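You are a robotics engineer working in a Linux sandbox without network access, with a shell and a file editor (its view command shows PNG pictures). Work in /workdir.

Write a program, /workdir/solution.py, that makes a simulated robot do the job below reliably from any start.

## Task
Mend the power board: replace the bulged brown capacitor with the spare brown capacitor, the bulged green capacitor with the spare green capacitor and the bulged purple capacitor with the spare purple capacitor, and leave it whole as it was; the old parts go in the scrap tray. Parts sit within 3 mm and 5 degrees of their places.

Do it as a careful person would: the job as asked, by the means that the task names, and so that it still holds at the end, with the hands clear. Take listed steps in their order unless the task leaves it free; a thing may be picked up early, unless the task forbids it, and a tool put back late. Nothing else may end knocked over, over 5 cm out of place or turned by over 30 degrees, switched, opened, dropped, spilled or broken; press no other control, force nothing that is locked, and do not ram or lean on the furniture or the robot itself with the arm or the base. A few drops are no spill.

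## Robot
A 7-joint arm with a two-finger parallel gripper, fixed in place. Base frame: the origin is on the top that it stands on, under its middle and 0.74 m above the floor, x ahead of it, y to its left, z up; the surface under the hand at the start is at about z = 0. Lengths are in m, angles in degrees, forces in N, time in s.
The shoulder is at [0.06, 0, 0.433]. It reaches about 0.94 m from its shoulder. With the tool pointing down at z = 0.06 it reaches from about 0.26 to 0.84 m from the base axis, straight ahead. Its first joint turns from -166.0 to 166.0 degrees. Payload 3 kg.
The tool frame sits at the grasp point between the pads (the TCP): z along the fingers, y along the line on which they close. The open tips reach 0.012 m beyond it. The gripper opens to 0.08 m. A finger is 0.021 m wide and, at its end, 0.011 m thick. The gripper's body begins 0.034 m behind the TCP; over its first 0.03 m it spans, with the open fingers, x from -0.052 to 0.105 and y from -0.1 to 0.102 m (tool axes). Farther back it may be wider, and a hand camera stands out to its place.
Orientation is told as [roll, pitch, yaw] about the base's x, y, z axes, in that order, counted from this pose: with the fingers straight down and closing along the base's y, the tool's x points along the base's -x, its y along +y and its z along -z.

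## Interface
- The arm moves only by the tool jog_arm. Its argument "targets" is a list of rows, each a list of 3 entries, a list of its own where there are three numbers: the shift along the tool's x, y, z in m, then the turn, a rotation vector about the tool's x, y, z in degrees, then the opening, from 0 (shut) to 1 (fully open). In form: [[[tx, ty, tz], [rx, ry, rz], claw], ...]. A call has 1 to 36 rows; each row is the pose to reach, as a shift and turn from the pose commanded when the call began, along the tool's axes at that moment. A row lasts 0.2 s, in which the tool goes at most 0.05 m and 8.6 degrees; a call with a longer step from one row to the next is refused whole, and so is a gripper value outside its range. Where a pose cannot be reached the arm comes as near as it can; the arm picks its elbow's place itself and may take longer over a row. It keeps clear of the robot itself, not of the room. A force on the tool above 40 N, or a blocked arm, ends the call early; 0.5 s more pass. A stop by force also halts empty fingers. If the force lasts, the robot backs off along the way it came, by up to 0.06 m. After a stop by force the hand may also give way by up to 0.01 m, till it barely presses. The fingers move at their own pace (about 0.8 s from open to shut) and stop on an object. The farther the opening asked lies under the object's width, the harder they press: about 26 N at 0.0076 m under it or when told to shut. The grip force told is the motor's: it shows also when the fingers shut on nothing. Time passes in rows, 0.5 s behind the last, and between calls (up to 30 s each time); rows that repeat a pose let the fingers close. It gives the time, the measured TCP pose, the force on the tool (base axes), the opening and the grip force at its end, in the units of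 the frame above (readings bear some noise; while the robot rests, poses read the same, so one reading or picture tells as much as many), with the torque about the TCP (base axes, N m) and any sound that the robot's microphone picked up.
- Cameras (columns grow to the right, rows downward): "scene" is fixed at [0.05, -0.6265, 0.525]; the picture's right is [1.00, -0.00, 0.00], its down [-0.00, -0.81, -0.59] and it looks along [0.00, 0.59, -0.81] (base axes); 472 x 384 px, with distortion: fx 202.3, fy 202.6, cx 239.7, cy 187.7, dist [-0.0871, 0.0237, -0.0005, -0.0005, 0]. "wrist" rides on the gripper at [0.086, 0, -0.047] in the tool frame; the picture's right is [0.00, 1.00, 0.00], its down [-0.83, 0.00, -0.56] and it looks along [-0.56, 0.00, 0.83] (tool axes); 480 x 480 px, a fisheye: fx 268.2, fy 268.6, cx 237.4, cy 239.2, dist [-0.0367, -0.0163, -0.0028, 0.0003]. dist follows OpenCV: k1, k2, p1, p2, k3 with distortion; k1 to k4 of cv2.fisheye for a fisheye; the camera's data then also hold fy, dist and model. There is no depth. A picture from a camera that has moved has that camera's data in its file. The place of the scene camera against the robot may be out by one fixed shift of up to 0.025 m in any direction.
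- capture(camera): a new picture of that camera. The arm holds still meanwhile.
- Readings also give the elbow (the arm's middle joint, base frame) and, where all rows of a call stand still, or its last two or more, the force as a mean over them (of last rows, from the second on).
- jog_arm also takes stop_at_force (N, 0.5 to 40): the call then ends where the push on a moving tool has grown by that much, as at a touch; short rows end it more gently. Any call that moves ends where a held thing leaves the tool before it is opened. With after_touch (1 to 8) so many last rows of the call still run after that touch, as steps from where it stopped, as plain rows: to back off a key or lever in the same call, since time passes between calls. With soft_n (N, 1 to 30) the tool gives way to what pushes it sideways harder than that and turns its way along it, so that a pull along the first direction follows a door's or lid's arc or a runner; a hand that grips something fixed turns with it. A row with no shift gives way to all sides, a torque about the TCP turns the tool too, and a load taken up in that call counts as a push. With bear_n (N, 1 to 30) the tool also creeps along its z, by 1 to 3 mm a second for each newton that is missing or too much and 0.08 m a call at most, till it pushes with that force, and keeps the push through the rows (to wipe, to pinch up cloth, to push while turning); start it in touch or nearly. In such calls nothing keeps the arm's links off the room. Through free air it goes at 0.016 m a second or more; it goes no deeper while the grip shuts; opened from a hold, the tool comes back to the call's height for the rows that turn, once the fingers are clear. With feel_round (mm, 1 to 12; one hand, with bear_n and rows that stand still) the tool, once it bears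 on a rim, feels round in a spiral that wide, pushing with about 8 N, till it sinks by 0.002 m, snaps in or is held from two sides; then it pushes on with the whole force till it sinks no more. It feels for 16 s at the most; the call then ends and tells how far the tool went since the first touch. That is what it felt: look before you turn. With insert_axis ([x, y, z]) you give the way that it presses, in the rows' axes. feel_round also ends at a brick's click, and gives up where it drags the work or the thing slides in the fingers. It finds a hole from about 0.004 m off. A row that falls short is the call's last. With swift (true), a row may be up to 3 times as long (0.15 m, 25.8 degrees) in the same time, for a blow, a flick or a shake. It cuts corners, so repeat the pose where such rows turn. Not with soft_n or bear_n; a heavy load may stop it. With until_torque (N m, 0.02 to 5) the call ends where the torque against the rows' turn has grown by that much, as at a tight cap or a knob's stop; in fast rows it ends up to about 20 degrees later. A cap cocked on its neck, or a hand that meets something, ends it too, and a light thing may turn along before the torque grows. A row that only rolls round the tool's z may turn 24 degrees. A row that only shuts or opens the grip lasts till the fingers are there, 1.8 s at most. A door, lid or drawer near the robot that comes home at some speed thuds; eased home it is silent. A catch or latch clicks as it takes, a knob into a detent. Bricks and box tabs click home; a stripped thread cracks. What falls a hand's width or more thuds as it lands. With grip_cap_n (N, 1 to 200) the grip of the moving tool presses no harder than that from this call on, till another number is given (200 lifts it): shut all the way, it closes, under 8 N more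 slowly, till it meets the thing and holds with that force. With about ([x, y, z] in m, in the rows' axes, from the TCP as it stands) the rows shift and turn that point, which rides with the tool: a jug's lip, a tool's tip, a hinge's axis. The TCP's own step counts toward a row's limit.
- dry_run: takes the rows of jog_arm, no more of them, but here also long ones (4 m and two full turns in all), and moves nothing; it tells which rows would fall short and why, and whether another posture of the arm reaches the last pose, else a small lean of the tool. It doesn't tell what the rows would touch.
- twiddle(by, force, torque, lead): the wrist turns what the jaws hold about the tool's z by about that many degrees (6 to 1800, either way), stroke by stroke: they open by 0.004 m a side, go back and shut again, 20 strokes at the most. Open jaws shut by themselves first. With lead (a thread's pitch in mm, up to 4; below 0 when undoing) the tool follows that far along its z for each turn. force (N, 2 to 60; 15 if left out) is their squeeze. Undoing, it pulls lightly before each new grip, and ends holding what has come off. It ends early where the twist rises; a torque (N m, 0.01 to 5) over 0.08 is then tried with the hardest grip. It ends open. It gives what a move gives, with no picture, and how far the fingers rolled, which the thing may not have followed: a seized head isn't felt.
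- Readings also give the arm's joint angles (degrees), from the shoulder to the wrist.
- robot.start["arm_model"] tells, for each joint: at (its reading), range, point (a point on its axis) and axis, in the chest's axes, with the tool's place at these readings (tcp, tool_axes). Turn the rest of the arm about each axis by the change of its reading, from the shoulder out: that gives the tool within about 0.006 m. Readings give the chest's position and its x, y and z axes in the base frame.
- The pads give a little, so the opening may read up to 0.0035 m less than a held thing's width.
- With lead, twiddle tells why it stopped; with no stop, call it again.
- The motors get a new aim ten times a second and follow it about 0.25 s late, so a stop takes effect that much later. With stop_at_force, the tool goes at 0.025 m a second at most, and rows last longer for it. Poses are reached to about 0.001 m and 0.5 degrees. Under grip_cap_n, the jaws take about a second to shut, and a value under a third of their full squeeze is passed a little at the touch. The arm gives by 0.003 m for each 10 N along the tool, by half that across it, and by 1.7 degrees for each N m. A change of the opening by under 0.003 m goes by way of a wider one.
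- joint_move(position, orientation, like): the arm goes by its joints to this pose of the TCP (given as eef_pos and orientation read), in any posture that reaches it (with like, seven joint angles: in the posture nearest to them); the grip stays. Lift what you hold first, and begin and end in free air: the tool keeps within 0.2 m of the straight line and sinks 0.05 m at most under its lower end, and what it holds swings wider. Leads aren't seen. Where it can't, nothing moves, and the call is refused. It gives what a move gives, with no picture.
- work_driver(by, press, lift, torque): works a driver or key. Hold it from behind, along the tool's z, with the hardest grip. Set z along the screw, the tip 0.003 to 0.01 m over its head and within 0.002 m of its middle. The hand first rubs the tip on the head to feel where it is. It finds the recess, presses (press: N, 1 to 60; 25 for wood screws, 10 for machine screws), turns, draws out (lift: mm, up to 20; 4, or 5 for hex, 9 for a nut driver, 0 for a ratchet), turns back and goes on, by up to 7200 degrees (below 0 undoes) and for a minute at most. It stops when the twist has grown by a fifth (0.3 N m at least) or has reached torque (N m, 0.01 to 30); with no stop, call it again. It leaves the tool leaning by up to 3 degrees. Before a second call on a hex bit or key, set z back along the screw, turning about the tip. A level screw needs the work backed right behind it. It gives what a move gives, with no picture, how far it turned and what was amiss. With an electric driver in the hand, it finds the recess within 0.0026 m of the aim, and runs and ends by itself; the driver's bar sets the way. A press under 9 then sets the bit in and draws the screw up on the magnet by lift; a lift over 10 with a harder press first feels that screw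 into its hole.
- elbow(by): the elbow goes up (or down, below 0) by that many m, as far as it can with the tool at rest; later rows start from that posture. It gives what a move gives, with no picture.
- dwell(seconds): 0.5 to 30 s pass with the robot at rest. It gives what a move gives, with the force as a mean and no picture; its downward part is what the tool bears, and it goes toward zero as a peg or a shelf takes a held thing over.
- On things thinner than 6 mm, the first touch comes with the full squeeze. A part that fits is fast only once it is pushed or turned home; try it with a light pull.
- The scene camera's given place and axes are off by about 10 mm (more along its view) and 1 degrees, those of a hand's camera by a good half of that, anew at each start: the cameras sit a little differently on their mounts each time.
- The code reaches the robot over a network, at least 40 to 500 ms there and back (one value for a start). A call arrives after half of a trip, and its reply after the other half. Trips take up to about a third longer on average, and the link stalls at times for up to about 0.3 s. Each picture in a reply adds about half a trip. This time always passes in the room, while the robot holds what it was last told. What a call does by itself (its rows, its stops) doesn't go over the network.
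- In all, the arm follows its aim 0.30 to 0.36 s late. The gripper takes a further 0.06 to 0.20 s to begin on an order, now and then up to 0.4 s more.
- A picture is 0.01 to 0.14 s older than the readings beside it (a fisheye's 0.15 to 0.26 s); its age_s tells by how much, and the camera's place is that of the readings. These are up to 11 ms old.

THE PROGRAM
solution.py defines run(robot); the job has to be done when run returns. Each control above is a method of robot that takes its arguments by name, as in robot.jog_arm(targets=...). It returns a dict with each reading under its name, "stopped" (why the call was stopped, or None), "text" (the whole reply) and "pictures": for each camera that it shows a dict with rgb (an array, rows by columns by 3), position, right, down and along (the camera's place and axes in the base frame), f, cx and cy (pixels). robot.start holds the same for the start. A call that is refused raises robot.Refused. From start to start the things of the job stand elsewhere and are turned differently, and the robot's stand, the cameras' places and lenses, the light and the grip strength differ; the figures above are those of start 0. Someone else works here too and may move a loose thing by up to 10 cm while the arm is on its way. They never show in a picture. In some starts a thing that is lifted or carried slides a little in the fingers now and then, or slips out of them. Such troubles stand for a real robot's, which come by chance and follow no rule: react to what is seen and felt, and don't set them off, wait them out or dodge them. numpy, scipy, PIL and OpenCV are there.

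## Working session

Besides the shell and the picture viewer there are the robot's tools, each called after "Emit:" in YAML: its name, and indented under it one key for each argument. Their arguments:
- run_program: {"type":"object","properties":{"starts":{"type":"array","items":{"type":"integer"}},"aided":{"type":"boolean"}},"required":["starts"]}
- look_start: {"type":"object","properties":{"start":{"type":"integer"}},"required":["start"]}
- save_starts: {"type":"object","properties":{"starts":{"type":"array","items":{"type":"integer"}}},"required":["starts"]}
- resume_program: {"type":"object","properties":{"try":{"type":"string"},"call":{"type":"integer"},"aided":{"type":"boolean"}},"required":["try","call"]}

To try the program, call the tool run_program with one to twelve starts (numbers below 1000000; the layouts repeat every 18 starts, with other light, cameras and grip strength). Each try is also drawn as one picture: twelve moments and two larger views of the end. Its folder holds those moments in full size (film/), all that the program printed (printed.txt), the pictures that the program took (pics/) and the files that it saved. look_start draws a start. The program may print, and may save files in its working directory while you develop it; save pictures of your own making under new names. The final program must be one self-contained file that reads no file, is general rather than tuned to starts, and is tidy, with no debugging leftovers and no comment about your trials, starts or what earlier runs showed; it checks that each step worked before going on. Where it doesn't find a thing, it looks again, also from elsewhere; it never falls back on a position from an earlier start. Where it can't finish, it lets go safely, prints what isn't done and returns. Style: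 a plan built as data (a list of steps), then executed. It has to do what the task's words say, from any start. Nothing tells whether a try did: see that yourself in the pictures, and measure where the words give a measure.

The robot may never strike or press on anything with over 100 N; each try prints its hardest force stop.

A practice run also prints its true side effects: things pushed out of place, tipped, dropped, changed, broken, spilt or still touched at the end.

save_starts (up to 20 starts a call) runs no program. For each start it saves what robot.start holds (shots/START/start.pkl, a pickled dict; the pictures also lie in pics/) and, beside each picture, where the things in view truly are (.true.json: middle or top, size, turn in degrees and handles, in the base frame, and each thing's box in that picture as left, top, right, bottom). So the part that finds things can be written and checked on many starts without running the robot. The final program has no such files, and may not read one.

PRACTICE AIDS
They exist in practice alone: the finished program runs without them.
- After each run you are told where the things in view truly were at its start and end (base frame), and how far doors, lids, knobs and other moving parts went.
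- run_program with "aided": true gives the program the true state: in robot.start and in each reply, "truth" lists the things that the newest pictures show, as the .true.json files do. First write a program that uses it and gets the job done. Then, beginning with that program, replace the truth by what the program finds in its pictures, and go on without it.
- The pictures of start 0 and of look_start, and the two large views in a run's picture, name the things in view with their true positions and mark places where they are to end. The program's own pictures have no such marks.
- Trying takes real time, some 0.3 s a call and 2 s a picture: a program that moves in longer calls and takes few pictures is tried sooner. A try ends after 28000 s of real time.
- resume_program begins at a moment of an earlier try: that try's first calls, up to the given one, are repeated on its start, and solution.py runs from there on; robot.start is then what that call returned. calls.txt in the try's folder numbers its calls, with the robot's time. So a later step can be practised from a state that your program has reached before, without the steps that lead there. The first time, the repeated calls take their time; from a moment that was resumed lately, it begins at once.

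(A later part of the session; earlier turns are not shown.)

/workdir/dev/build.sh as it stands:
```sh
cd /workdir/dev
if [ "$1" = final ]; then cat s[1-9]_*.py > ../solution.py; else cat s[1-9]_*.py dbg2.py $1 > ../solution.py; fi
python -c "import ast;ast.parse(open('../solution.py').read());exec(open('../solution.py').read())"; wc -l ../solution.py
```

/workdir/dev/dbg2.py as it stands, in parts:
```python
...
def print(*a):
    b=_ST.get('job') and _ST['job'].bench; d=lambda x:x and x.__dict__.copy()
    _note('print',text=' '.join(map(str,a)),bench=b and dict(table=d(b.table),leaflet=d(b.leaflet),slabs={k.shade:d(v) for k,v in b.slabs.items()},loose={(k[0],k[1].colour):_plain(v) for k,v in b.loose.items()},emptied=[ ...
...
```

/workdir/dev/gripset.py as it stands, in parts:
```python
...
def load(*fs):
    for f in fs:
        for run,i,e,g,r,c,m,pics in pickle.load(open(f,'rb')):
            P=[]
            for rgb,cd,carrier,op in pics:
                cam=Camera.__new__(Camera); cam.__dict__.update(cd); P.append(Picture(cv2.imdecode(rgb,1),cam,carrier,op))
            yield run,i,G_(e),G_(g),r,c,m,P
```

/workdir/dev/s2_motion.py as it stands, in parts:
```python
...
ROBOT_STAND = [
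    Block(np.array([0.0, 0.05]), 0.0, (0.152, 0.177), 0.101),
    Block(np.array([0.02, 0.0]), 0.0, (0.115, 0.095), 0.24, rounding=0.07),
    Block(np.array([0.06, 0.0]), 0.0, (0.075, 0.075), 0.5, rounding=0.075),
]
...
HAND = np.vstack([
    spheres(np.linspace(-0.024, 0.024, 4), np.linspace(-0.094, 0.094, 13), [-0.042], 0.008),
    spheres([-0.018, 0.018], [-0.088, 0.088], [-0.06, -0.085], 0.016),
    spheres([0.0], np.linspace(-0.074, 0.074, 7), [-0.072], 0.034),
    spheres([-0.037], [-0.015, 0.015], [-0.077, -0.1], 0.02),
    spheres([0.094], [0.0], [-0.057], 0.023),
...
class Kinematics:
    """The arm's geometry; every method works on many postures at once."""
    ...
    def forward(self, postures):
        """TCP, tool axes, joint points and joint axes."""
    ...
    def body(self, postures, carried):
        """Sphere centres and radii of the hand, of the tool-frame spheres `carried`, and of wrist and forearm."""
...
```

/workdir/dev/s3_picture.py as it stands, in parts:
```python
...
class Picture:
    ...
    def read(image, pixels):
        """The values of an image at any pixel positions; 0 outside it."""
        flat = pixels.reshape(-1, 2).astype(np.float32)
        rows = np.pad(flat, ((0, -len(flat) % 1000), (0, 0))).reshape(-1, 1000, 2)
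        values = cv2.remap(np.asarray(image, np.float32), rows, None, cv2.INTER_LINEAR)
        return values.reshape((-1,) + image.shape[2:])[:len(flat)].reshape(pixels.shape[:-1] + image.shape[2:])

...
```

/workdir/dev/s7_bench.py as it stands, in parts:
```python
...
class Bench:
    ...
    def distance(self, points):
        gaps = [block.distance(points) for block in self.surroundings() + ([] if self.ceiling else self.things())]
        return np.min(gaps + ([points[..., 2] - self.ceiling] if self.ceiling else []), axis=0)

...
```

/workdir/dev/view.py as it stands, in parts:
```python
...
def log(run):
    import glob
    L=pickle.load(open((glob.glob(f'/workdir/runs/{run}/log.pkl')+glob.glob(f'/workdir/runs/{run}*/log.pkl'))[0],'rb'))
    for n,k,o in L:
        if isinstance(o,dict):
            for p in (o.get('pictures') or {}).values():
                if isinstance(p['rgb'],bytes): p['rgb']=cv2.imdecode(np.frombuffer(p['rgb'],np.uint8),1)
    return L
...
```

```bash
cd /workdir/dev; cat > t2.py <<'EOF'
from data import *
np.set_printoptions(precision=0,suppress=True,linewidth=200)
rows=[]
for f in sorted(glob.glob('../runs/0[56]*/log.pkl')+glob.glob('../runs/049*/log.pkl')):
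    L=pickle.load(open(f,'rb'))
    if 'arm_model' not in L[0][2]: continue
    K=Kinematics(L[0][2]); Q=[];B=[]
    for i,(n,k,o) in enumerate(L):
        if n=='joint_move' and isinstance(o,dict):
            b=bool(o.get('stopped') and 'blocked' in o['stopped']); Q.append(o['joint angles']); B.append(1*b)
        elif n=='joint_move': Q.append(k['like']); B.append(2)
    Q=np.array(Q); c,r=K.body(Q,np.zeros((0,4))); tcp,tool,pts,ax=K.forward(Q)
    st=np.min([b.distance(c[:,:-3])-r[:-3] for b in ROBOT_STAND],0)
    # wrist point to the shoulder's column
    w=ROBOT_STAND[2].distance(pts[:,4]); w7=ROBOT_STAND[2].distance(pts[:,6]); ws=np.linalg.norm(pts[:,4]-pts[:,1],axis=1)
    for j in range(len(Q)): rows.append((B[j],st[j].min()*1000,st[j].argmin(),w[j]*1000,w7[j]*1000,ws[j]*1000,*Q[j]))
R=np.array(rows); print(len(R),len(HAND))
print('blocked');print(R[R[:,0]==1]); print('refused',(R[:,0]==2).sum()); print(R[R[:,0]==2][:25])
ok=R[R[:,0]==0]
for c in (1,3,4,5): print(c,np.percentile(ok[:,c],[0,.1,.3,1,3,10]))
print(ok[np.argsort(ok[:,3])[:12]])
EOF
python t2.py
```

```text
11983 77
blocked
[[   1.   26.   78.  153.  137.  233.   -5.   -1.  -21.  170. -133.   12. -203.]
 [   1.   42.   55.  195.  150.  284.   13.   27.  -58.  161. -118.   -9.  -14.]
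 [   1.   56.   55.  200.  147.  291.    4.   26.  -51.  160. -122.  -10.  -26.]
 [   1.   57.   54.  199.  142.  291.    1.   26.  -49.  160. -124.  -10.  -29.]]
refused 337
[[   2.   95.   66.  256.  194.  346.  -11.  -15.   -2.  150. -164.  -33.   73.]
 [   2.  198.   78.  328.  381.  426.    2.   33.   -7.  135.  -73.   -0. -132.]
 [   2.  164.   78.  296.  360.  384.   -2.   24.  -13.  143.  -61.    7.  -61.]
 [   2.   85.   59.  255.  174.  332.   12.   -5.  -32.  153. -164.  -31.  107.]
 [   2.   14.   78.  141.  131.  220.  -14.   -3.  -13.  173. -129.   13. -209.]
 [   2.   20.   78.  147.  134.  227.   -9.   -2.  -17.  172. -131.   12. -206.]
 [   2.   23.   78.  150.  136.  230.   -7.   -1.  -19.  171. -132.   12. -205.]
 [   2.   74.   67.  210.  153.  300.  -66.   18.   23.  158.  133.   -9.   35.]
 [   2.   -0.   57.  146.  112.  264.   40.   37.  -42.  165.  149.   10.  -43.]
 [   2.   -0.   57.  146.  112.  264.   40.   37.  -42.  165.  149.   10.  -43.]
 [   2.   12.   57.  159.  126.  262.   41.   29.  -46.  165.  140.    3.  -39.]
 [   2.   -0.   57.  146.  112.  264.   40.   37.  -42.  165.  149.   10.  -43.]
 [   2.   12.   57.  158.  126.  260.   42.   29.  -47.  166.  140.    2.  -39.]
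 [   2.   19.   57.  163.  133.  259.   42.   24.  -49.  166.  136.   -1.  -37.]
 [   2.   18.   57.  164.  130.  253.   45.   19.  -54.  167.  136.   -6.  -41.]
 [   2.   22.   57.  165.  135.  255.   44.   20.  -53.  167.  134.   -5.  -38.]
 [   2.   24.   57.  165.  137.  256.   43.   20.  -52.  166.  133.   -5.  -37.]
 [   2.   -0.   57.  133.  112.  255.   46.   40.  -43.  167.  142.   13.  -31.]
 [   2.   12.   57.  152.  126.  256.   44.   30.  -47.  166.  137.    4.  -33.]
 [   2.   19.   57.  159.  133.  256.   44.   25.  -49.  166.  134.   -1.  -34.]
 [   2.   14.   57.  155.  127.  246.   48.   20.  -54.  168.  133.   -4.  -35.]
 [   2.   20.   57.  160.  133.  251.   46.   20.  -53.  167.  132.   -5.  -35.]
 [   2.   23.   57.  163.  136.  254.   44.   20.  -52.  167.  132.   -5.  -35.]
 [   2.   17.   57.  157.  129.  248.   47.   20.  -54.  168.  133.   -5.  -35.]
 [   2.   21.   57.  161.  134.  252.   45.   20.  -52.  167.  132.   -5.  -35.]]
1 [ 5. 11. 21. 26. 35. 55.]
3 [145. 156. 166. 174. 188. 209.]
4 [123. 129. 132. 138. 149. 173.]
5 [233. 251. 258. 269. 280. 302.]
[[   0.   33.   55.  145.  146.  271.   85.   31.  -18.  164.  108.  -20. -162.]
 [   0.   34.   55.  147.  147.  273.   84.   31.  -18.  163.  109.  -20. -163.]
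 [   0.   33.   55.  148.  147.  273.   84.   31.  -17.  163.  109.  -20. -162.]
 [   0.   46.   78.  149.  181.  251.  -35.   18.   17.  167.  -80.   -3.   15.]
 [   0.   32.   78.  151.  191.  236.    5.    5.    2.  170.  -42.   24.   -9.]
 [   0.   30.   55.  151.  143.  269.   84.   28.  -18.  164.  113.  -21. -168.]
 [   0.   42.   78.  152.  208.  245.  -95.   12.   -4.  168.  -58.   -1.  -33.]
 [   0.   26.   78.  153.  137.  233.   -5.   -1.  -21.  170. -133.   12. -203.]
 [   0.   26.   78.  153.  138.  233.   -5.   -1.  -21.  170. -133.   12. -203.]
 [   0.   49.   55.  155.  159.  257.  131.   28.  -44.  166.  115.  -14. -184.]
 [   0.   52.   78.  155.  172.  258.  134.   33.  -51.  166.  112.   -8. -184.]
 [   0.   30.   55.  155.  144.  273.   85.   28.  -19.  163.  114.  -21. -170.]]
```

```bash
cd /workdir/dev; sed -i 's/\bTRIALS\b/RETRIES/' s9_job.py; sh build.sh final; python - <<'EOF'
import ast,re,collections
src=open('../solution.py').read(); t=ast.parse(src)
words=collections.Counter(re.findall(r'[A-Za-z_]\w*',src))
names=set()
for n in ast.walk(t):
    if isinstance(n,(ast.FunctionDef,ast.ClassDef)): names.add(n.name)
    elif isinstance(n,ast.Name) and isinstance(n.ctx,ast.Store): names.add(n.id)
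    elif isinstance(n,ast.Attribute) and isinstance(n.ctx,ast.Store): names.add(n.attr)
    elif isinstance(n,ast.alias): names.add(n.asname or n.name)
print('once:',[n for n in names if words[n]<2])
for f in ast.walk(t):
    if isinstance(f,ast.FunctionDef):
        st={n.id for n in ast.walk(f) if isinstance(n,ast.Name) and isinstance(n.ctx,ast.Store)}|{a.arg for a in f.args.args}
        ld={n.id for n in ast.walk(f) if isinstance(n,ast.Name) and isinstance(n.ctx,ast.Load)}
        u=st-ld-{'_','self'}
        if u: print(f.name,u)
print([i+1 for i,l in enumerate(src.split('\n')) if len(l)>120 or l!=l.rstrip()])
print(re.findall(r'.*(?:truth|open\(|pickle|debug|trial|start \d).*',src))
EOF
cat s3_picture.py; sed -n 100,150p s4_find.py
```

```text
2031 ../solution.py
once: ['run']
[]
[]
# --------------------------------------------------------------------------- pictures

MAT_COLOUR = np.array([70.0, 97.0, 113.0])
SHADES = {  # the ranges of the red tint, of the blue tint and of brightness
    "mat": ((-0.45, -0.18), (0.04, 0.28), (12, 400)),
    "board": ((0.1, 0.75), (-4.0, -0.48), (30, 400)),
    "glare": ((0.02, 0.3), (-0.5, -0.12), (150, 400)),
    "foam": ((0.2, 0.52), (-0.06, 0.2), (70, 400)),
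    "tray": ((0.55, 4.0), (-0.45, 0.2), (25, 400)),
    "paper": ((-0.12, 0.12), (-0.25, 0.06), (60, 400)),
    "metal": ((-0.15, 0.13), (-0.13, 0.15), (30, 400)),
    "brown": ((0.06, 0.62), (-0.35, 0.07), (8, 135)),
    "green": ((-2.0, -0.2), (-1.0, -0.1), (10, 400)),
    "purple": ((0.0, 1.0), (0.35, 2.0), (12, 400)),
}


def tint_of(colours):
    """Red and blue against green, on a log scale: what stays the same in light and shade."""
    logs = np.log(np.maximum(colours, 0) + 2.0)
    return logs[..., [0, 2]] - logs[..., 1:2]


@lru_cache
def pixel_grid(rows, columns):
    return lattice(np.arange(rows), np.arange(columns))[..., ::-1]


class Camera:
    """A camera's lens, its colour cast and its pose on what carries it."""

    def __init__(self, data, carrier=(np.zeros(3), np.eye(3))):
        self.focal, self.middle = np.array([data["f"], data["fy"]]), np.array([data["cx"], data["cy"]])
        self.distortion, self.fisheye = np.array(data["dist"], float), data["model"] == "fisheye"
        axes = Rotation.from_matrix(np.column_stack([data["right"], data["down"], data["along"]])).as_matrix()
        self.offset, self.axes = carrier[1].T @ (data["position"] - carrier[0]), carrier[1].T @ axes
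        self.gain = None

    def pixels(self, points):
        """Where points given in the camera's own frame show."""
        sideways = np.hypot(points[..., 0], points[..., 1]) + 1e-12
        angle = np.arctan2(sideways, points[..., 2])
        if self.fisheye:
            radius = angle * np.polyval([*self.distortion[::-1], 1], np.minimum(angle, 1.3) ** 2)
        else:
            plain = np.tan(np.minimum(angle, 1.4))
            radius = plain * np.polyval([*self.distortion[[1, 0]], 1], np.minimum(plain, 1.7) ** 2)
        return points[..., :2] * (radius / sideways)[..., None] * self.focal + self.middle

    def rays(self, pixels):
        """The directions, in the camera's own frame, that pixels look along."""
        angles = np.linspace(0, 1.25, 400)
        radii = (self.pixels(np.column_stack([np.sin(angles), 0 * angles, np.cos(angles)])) - self.middle)[:, 0]
        flat = (pixels - self.middle) / self.focal
        radius = np.linalg.norm(flat, axis=-1, keepdims=True) + 1e-12
        angle = np.interp(radius, radii / self.focal[0], angles)
        return np.concatenate([flat / radius * np.sin(angle), np.cos(angle)], -1)

    def balance(self, rgb):
        """Take out the colour cast, as told by the mat (the bluest large thing) in the camera's first picture."""
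        if self.gain is None:
            smooth = cv2.blur(rgb, (5, 5))
            tint = tint_of(smooth[smooth[..., 1] > 30])
            blueness = tint[:, 1] - tint[:, 0]
            mat = tint[blueness > np.percentile(blueness, 97) - 0.15]
            red, blue = np.exp(tint_of(MAT_COLOUR) - np.median(mat, axis=0))
            self.gain = np.array([red, 1, blue], np.float32)
        return rgb * self.gain


class Picture:
    """A picture, with the tool's pose and the opening of the jaws if it is the hand camera's."""

    def __init__(self, rgb, camera, carrier=(np.zeros(3), np.eye(3)), opening=None):
        self.camera, self.carrier = camera, carrier
        self.rgb = camera.balance(np.asarray(rgb, np.float32))
        self.smooth = cv2.GaussianBlur(self.rgb, (0, 0), 0.7)
        self.tint = tint_of(self.smooth).astype(np.float32)
        self.light, self.whiteness = self.smooth.max(-1), self.smooth.min(-1)
        self.grid, self.masks = pixel_grid(*rgb.shape[:2]), {}
        self.clear = np.ones(rgb.shape[:2], bool) if opening is None else self.beside_hand(opening)

    def beside_hand(self, opening):
        """The pixels that neither the rim of the lens nor the hand takes."""
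        hidden = (np.linalg.norm(self.grid - self.camera.middle, axis=-1) > 1.0 * self.camera.focal[0]).astype(np.uint8)
        finger = fingers(opening)[:, :3]
        for side in (-1, 1):
            for depth in (0.01, 0.0, -0.02):
                part = finger[(finger[:, 1] * side > 0) & (np.abs(finger[:, 2] - depth + 0.002) < 0.0125)]
                cv2.fillConvexPoly(hidden, cv2.convexHull(self.pixels_on_tool(part).astype(np.int32)), 1)
        front = self.pixels_on_tool(spheres([0.018], np.linspace(-0.11, 0.11, 21), [-0.031], 0)[:, :3])
        cv2.fillPoly(hidden, [np.vstack([front, [[1000, 1000], [-500, 1000]]]).astype(np.int32)], 1)
        return cv2.dilate(hidden, np.ones((9, 9), np.uint8)) == 0

    @property
    def position(self):
        return self.carrier[0] + self.carrier[1] @ self.camera.offset

    @property
    def axes(self):
        return self.carrier[1] @ self.camera.axes

    def pixels(self, points):
        return self.camera.pixels((points - self.position) @ self.axes)

    def pixels_on_tool(self, points):
        return self.camera.pixels((points - self.camera.offset) @ self.camera.axes)

    def on_plane(self, pixels, z):
        """The points at height z that the pixels show; far away for those that look too level."""
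        rays = self.camera.rays(pixels) @ self.axes.T
        return self.position + rays * (z - self.position[2]) / np.minimum(rays[..., 2:], -1e-3)

    @staticmethod
    def read(image, pixels):
        """The values of an image at any pixel positions; 0 outside it."""
        flat = pixels.reshape(-1, 2).astype(np.float32)
        rows = np.pad(flat, ((0, -len(flat) % 1000), (0, 0))).reshape(-1, 1000, 2)
        values = cv2.remap(np.asarray(image, np.float32), rows, None, cv2.INTER_LINEAR)
        return values.reshape((-1,) + image.shape[2:])[:len(flat)].reshape(pixels.shape[:-1] + image.shape[2:])

    def sample(self, image, points):
        return self.read(image, self.pixels(points))

    def shows(self, points):
        return self.sample(self.clear, points) > 0.99

    def mask(self, *shades):
        """The pixels that have one of these shades."""
        if shades not in self.masks:
            values = np.dstack([self.tint, self.light])
            inside = [cv2.inRange(values, *np.array(SHADES[shade], float).T) > 0 for shade in shades]
            self.masks[shades] = np.any(inside, axis=0) & self.clear
        return self.masks[shades]


                around = (points + 0.035 * outward) * [1, 1, 0]
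                if picture.sample(picture.mask("mat"), around).mean() > 0.3:
                    block, agree = fit_rim([picture], slab, block)
                    found.append((agree.sum() - 200 * misfit, block))
    return max(found, key=lambda entry: entry[0])[1] if found else None


def find_table(pictures):
    """The table as a block whose -y side is the front edge: the longest straight border of the mat."""
    span = np.arange(-1.2, 1.2, 2 * CELL)
    points = lattice(span, span, [0.0])[:, :, 0]
    matching, showing = plan_view(pictures, "mat", points)
    parts, count = ndimage.label(ndimage.binary_opening(matching > 0.5, iterations=3))
    if not count:
        return None
    sizes = np.bincount(parts.ravel())[1:]
    mat = np.isin(parts, 1 + np.flatnonzero(sizes > 0.15 * sizes.max()))
    border = points[mat & ndimage.binary_dilation(~mat & (showing > 0.5)) & ndimage.binary_erosion(showing > 0.5)]
    lines = []
    for heading in np.arange(0, 360, 0.5):
        depth = border @ level(heading + 90)
        edge = np.percentile(depth, 2)
        lines.append(((np.abs(depth - edge - 0.004) < 0.008).sum() * (abs(edge) < 0.4), heading, edge))
    _, heading, edge = max(lines)
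    along = np.sign((points[mat] @ level(heading)).mean()) * (MAT.half[0] - 0.2)
    return Block(level(heading) * along + level(heading + 90) * (edge + MAT.half[1]), heading, MAT.half, 0.0)


def table_cells(table):
    return table.world(lattice(*(np.arange(-half, half, CELL) for half in table.half), [0.0])[:, :, 0])


def find_leaflet(pictures, table):
    """The leaflet's footprint, from the long line on which its paper meets the mat."""
    cells = table_cells(table)
    (mat, showing), (paper, _) = plan_view(pictures, "mat", cells), plan_view(pictures, "paper", cells)
    contrast = ((paper - mat) / np.maximum(showing, 1)).astype(np.float32)
    window = lattice(*[np.arange(-75, 76) * CELL] * 2)
    best = (0.3, None)
    for twist in np.arange(-30, 30.1, 1.5):
        along, behind = np.moveaxis(window @ turn("z", twist)[:2, :2], -1, 0)
        kernel = np.sign(behind) * (np.abs(behind) < 0.012) * (np.abs(along) < LEAFLET_HALF[0])
        score = cv2.filter2D(contrast, -1, kernel / np.abs(kernel).sum(), borderType=cv2.BORDER_CONSTANT)
        if score.max() > best[0]:
            heading, foot = table.heading + twist, cells[np.unravel_index(score.argmax(), score.shape)]
            centre = foot + level(heading + 90) * LEAFLET_HALF[1]
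            best = (score.max(), Block(centre, heading, LEAFLET_HALF, LEAFLET_HEIGHT))
    return best[1]
```

```bash
cd /workdir/dev && sh build.sh final && cd .. && wc -l solution.py && python -c "import ast;ast.parse(open('solution.py').read())" && md5sum solution.py && cp solution.py v/final_a.py
```

```text
2031 ../solution.py
2031 solution.py
46d4b668c8ae3fba94ac47e129e9e261  solution.py
```

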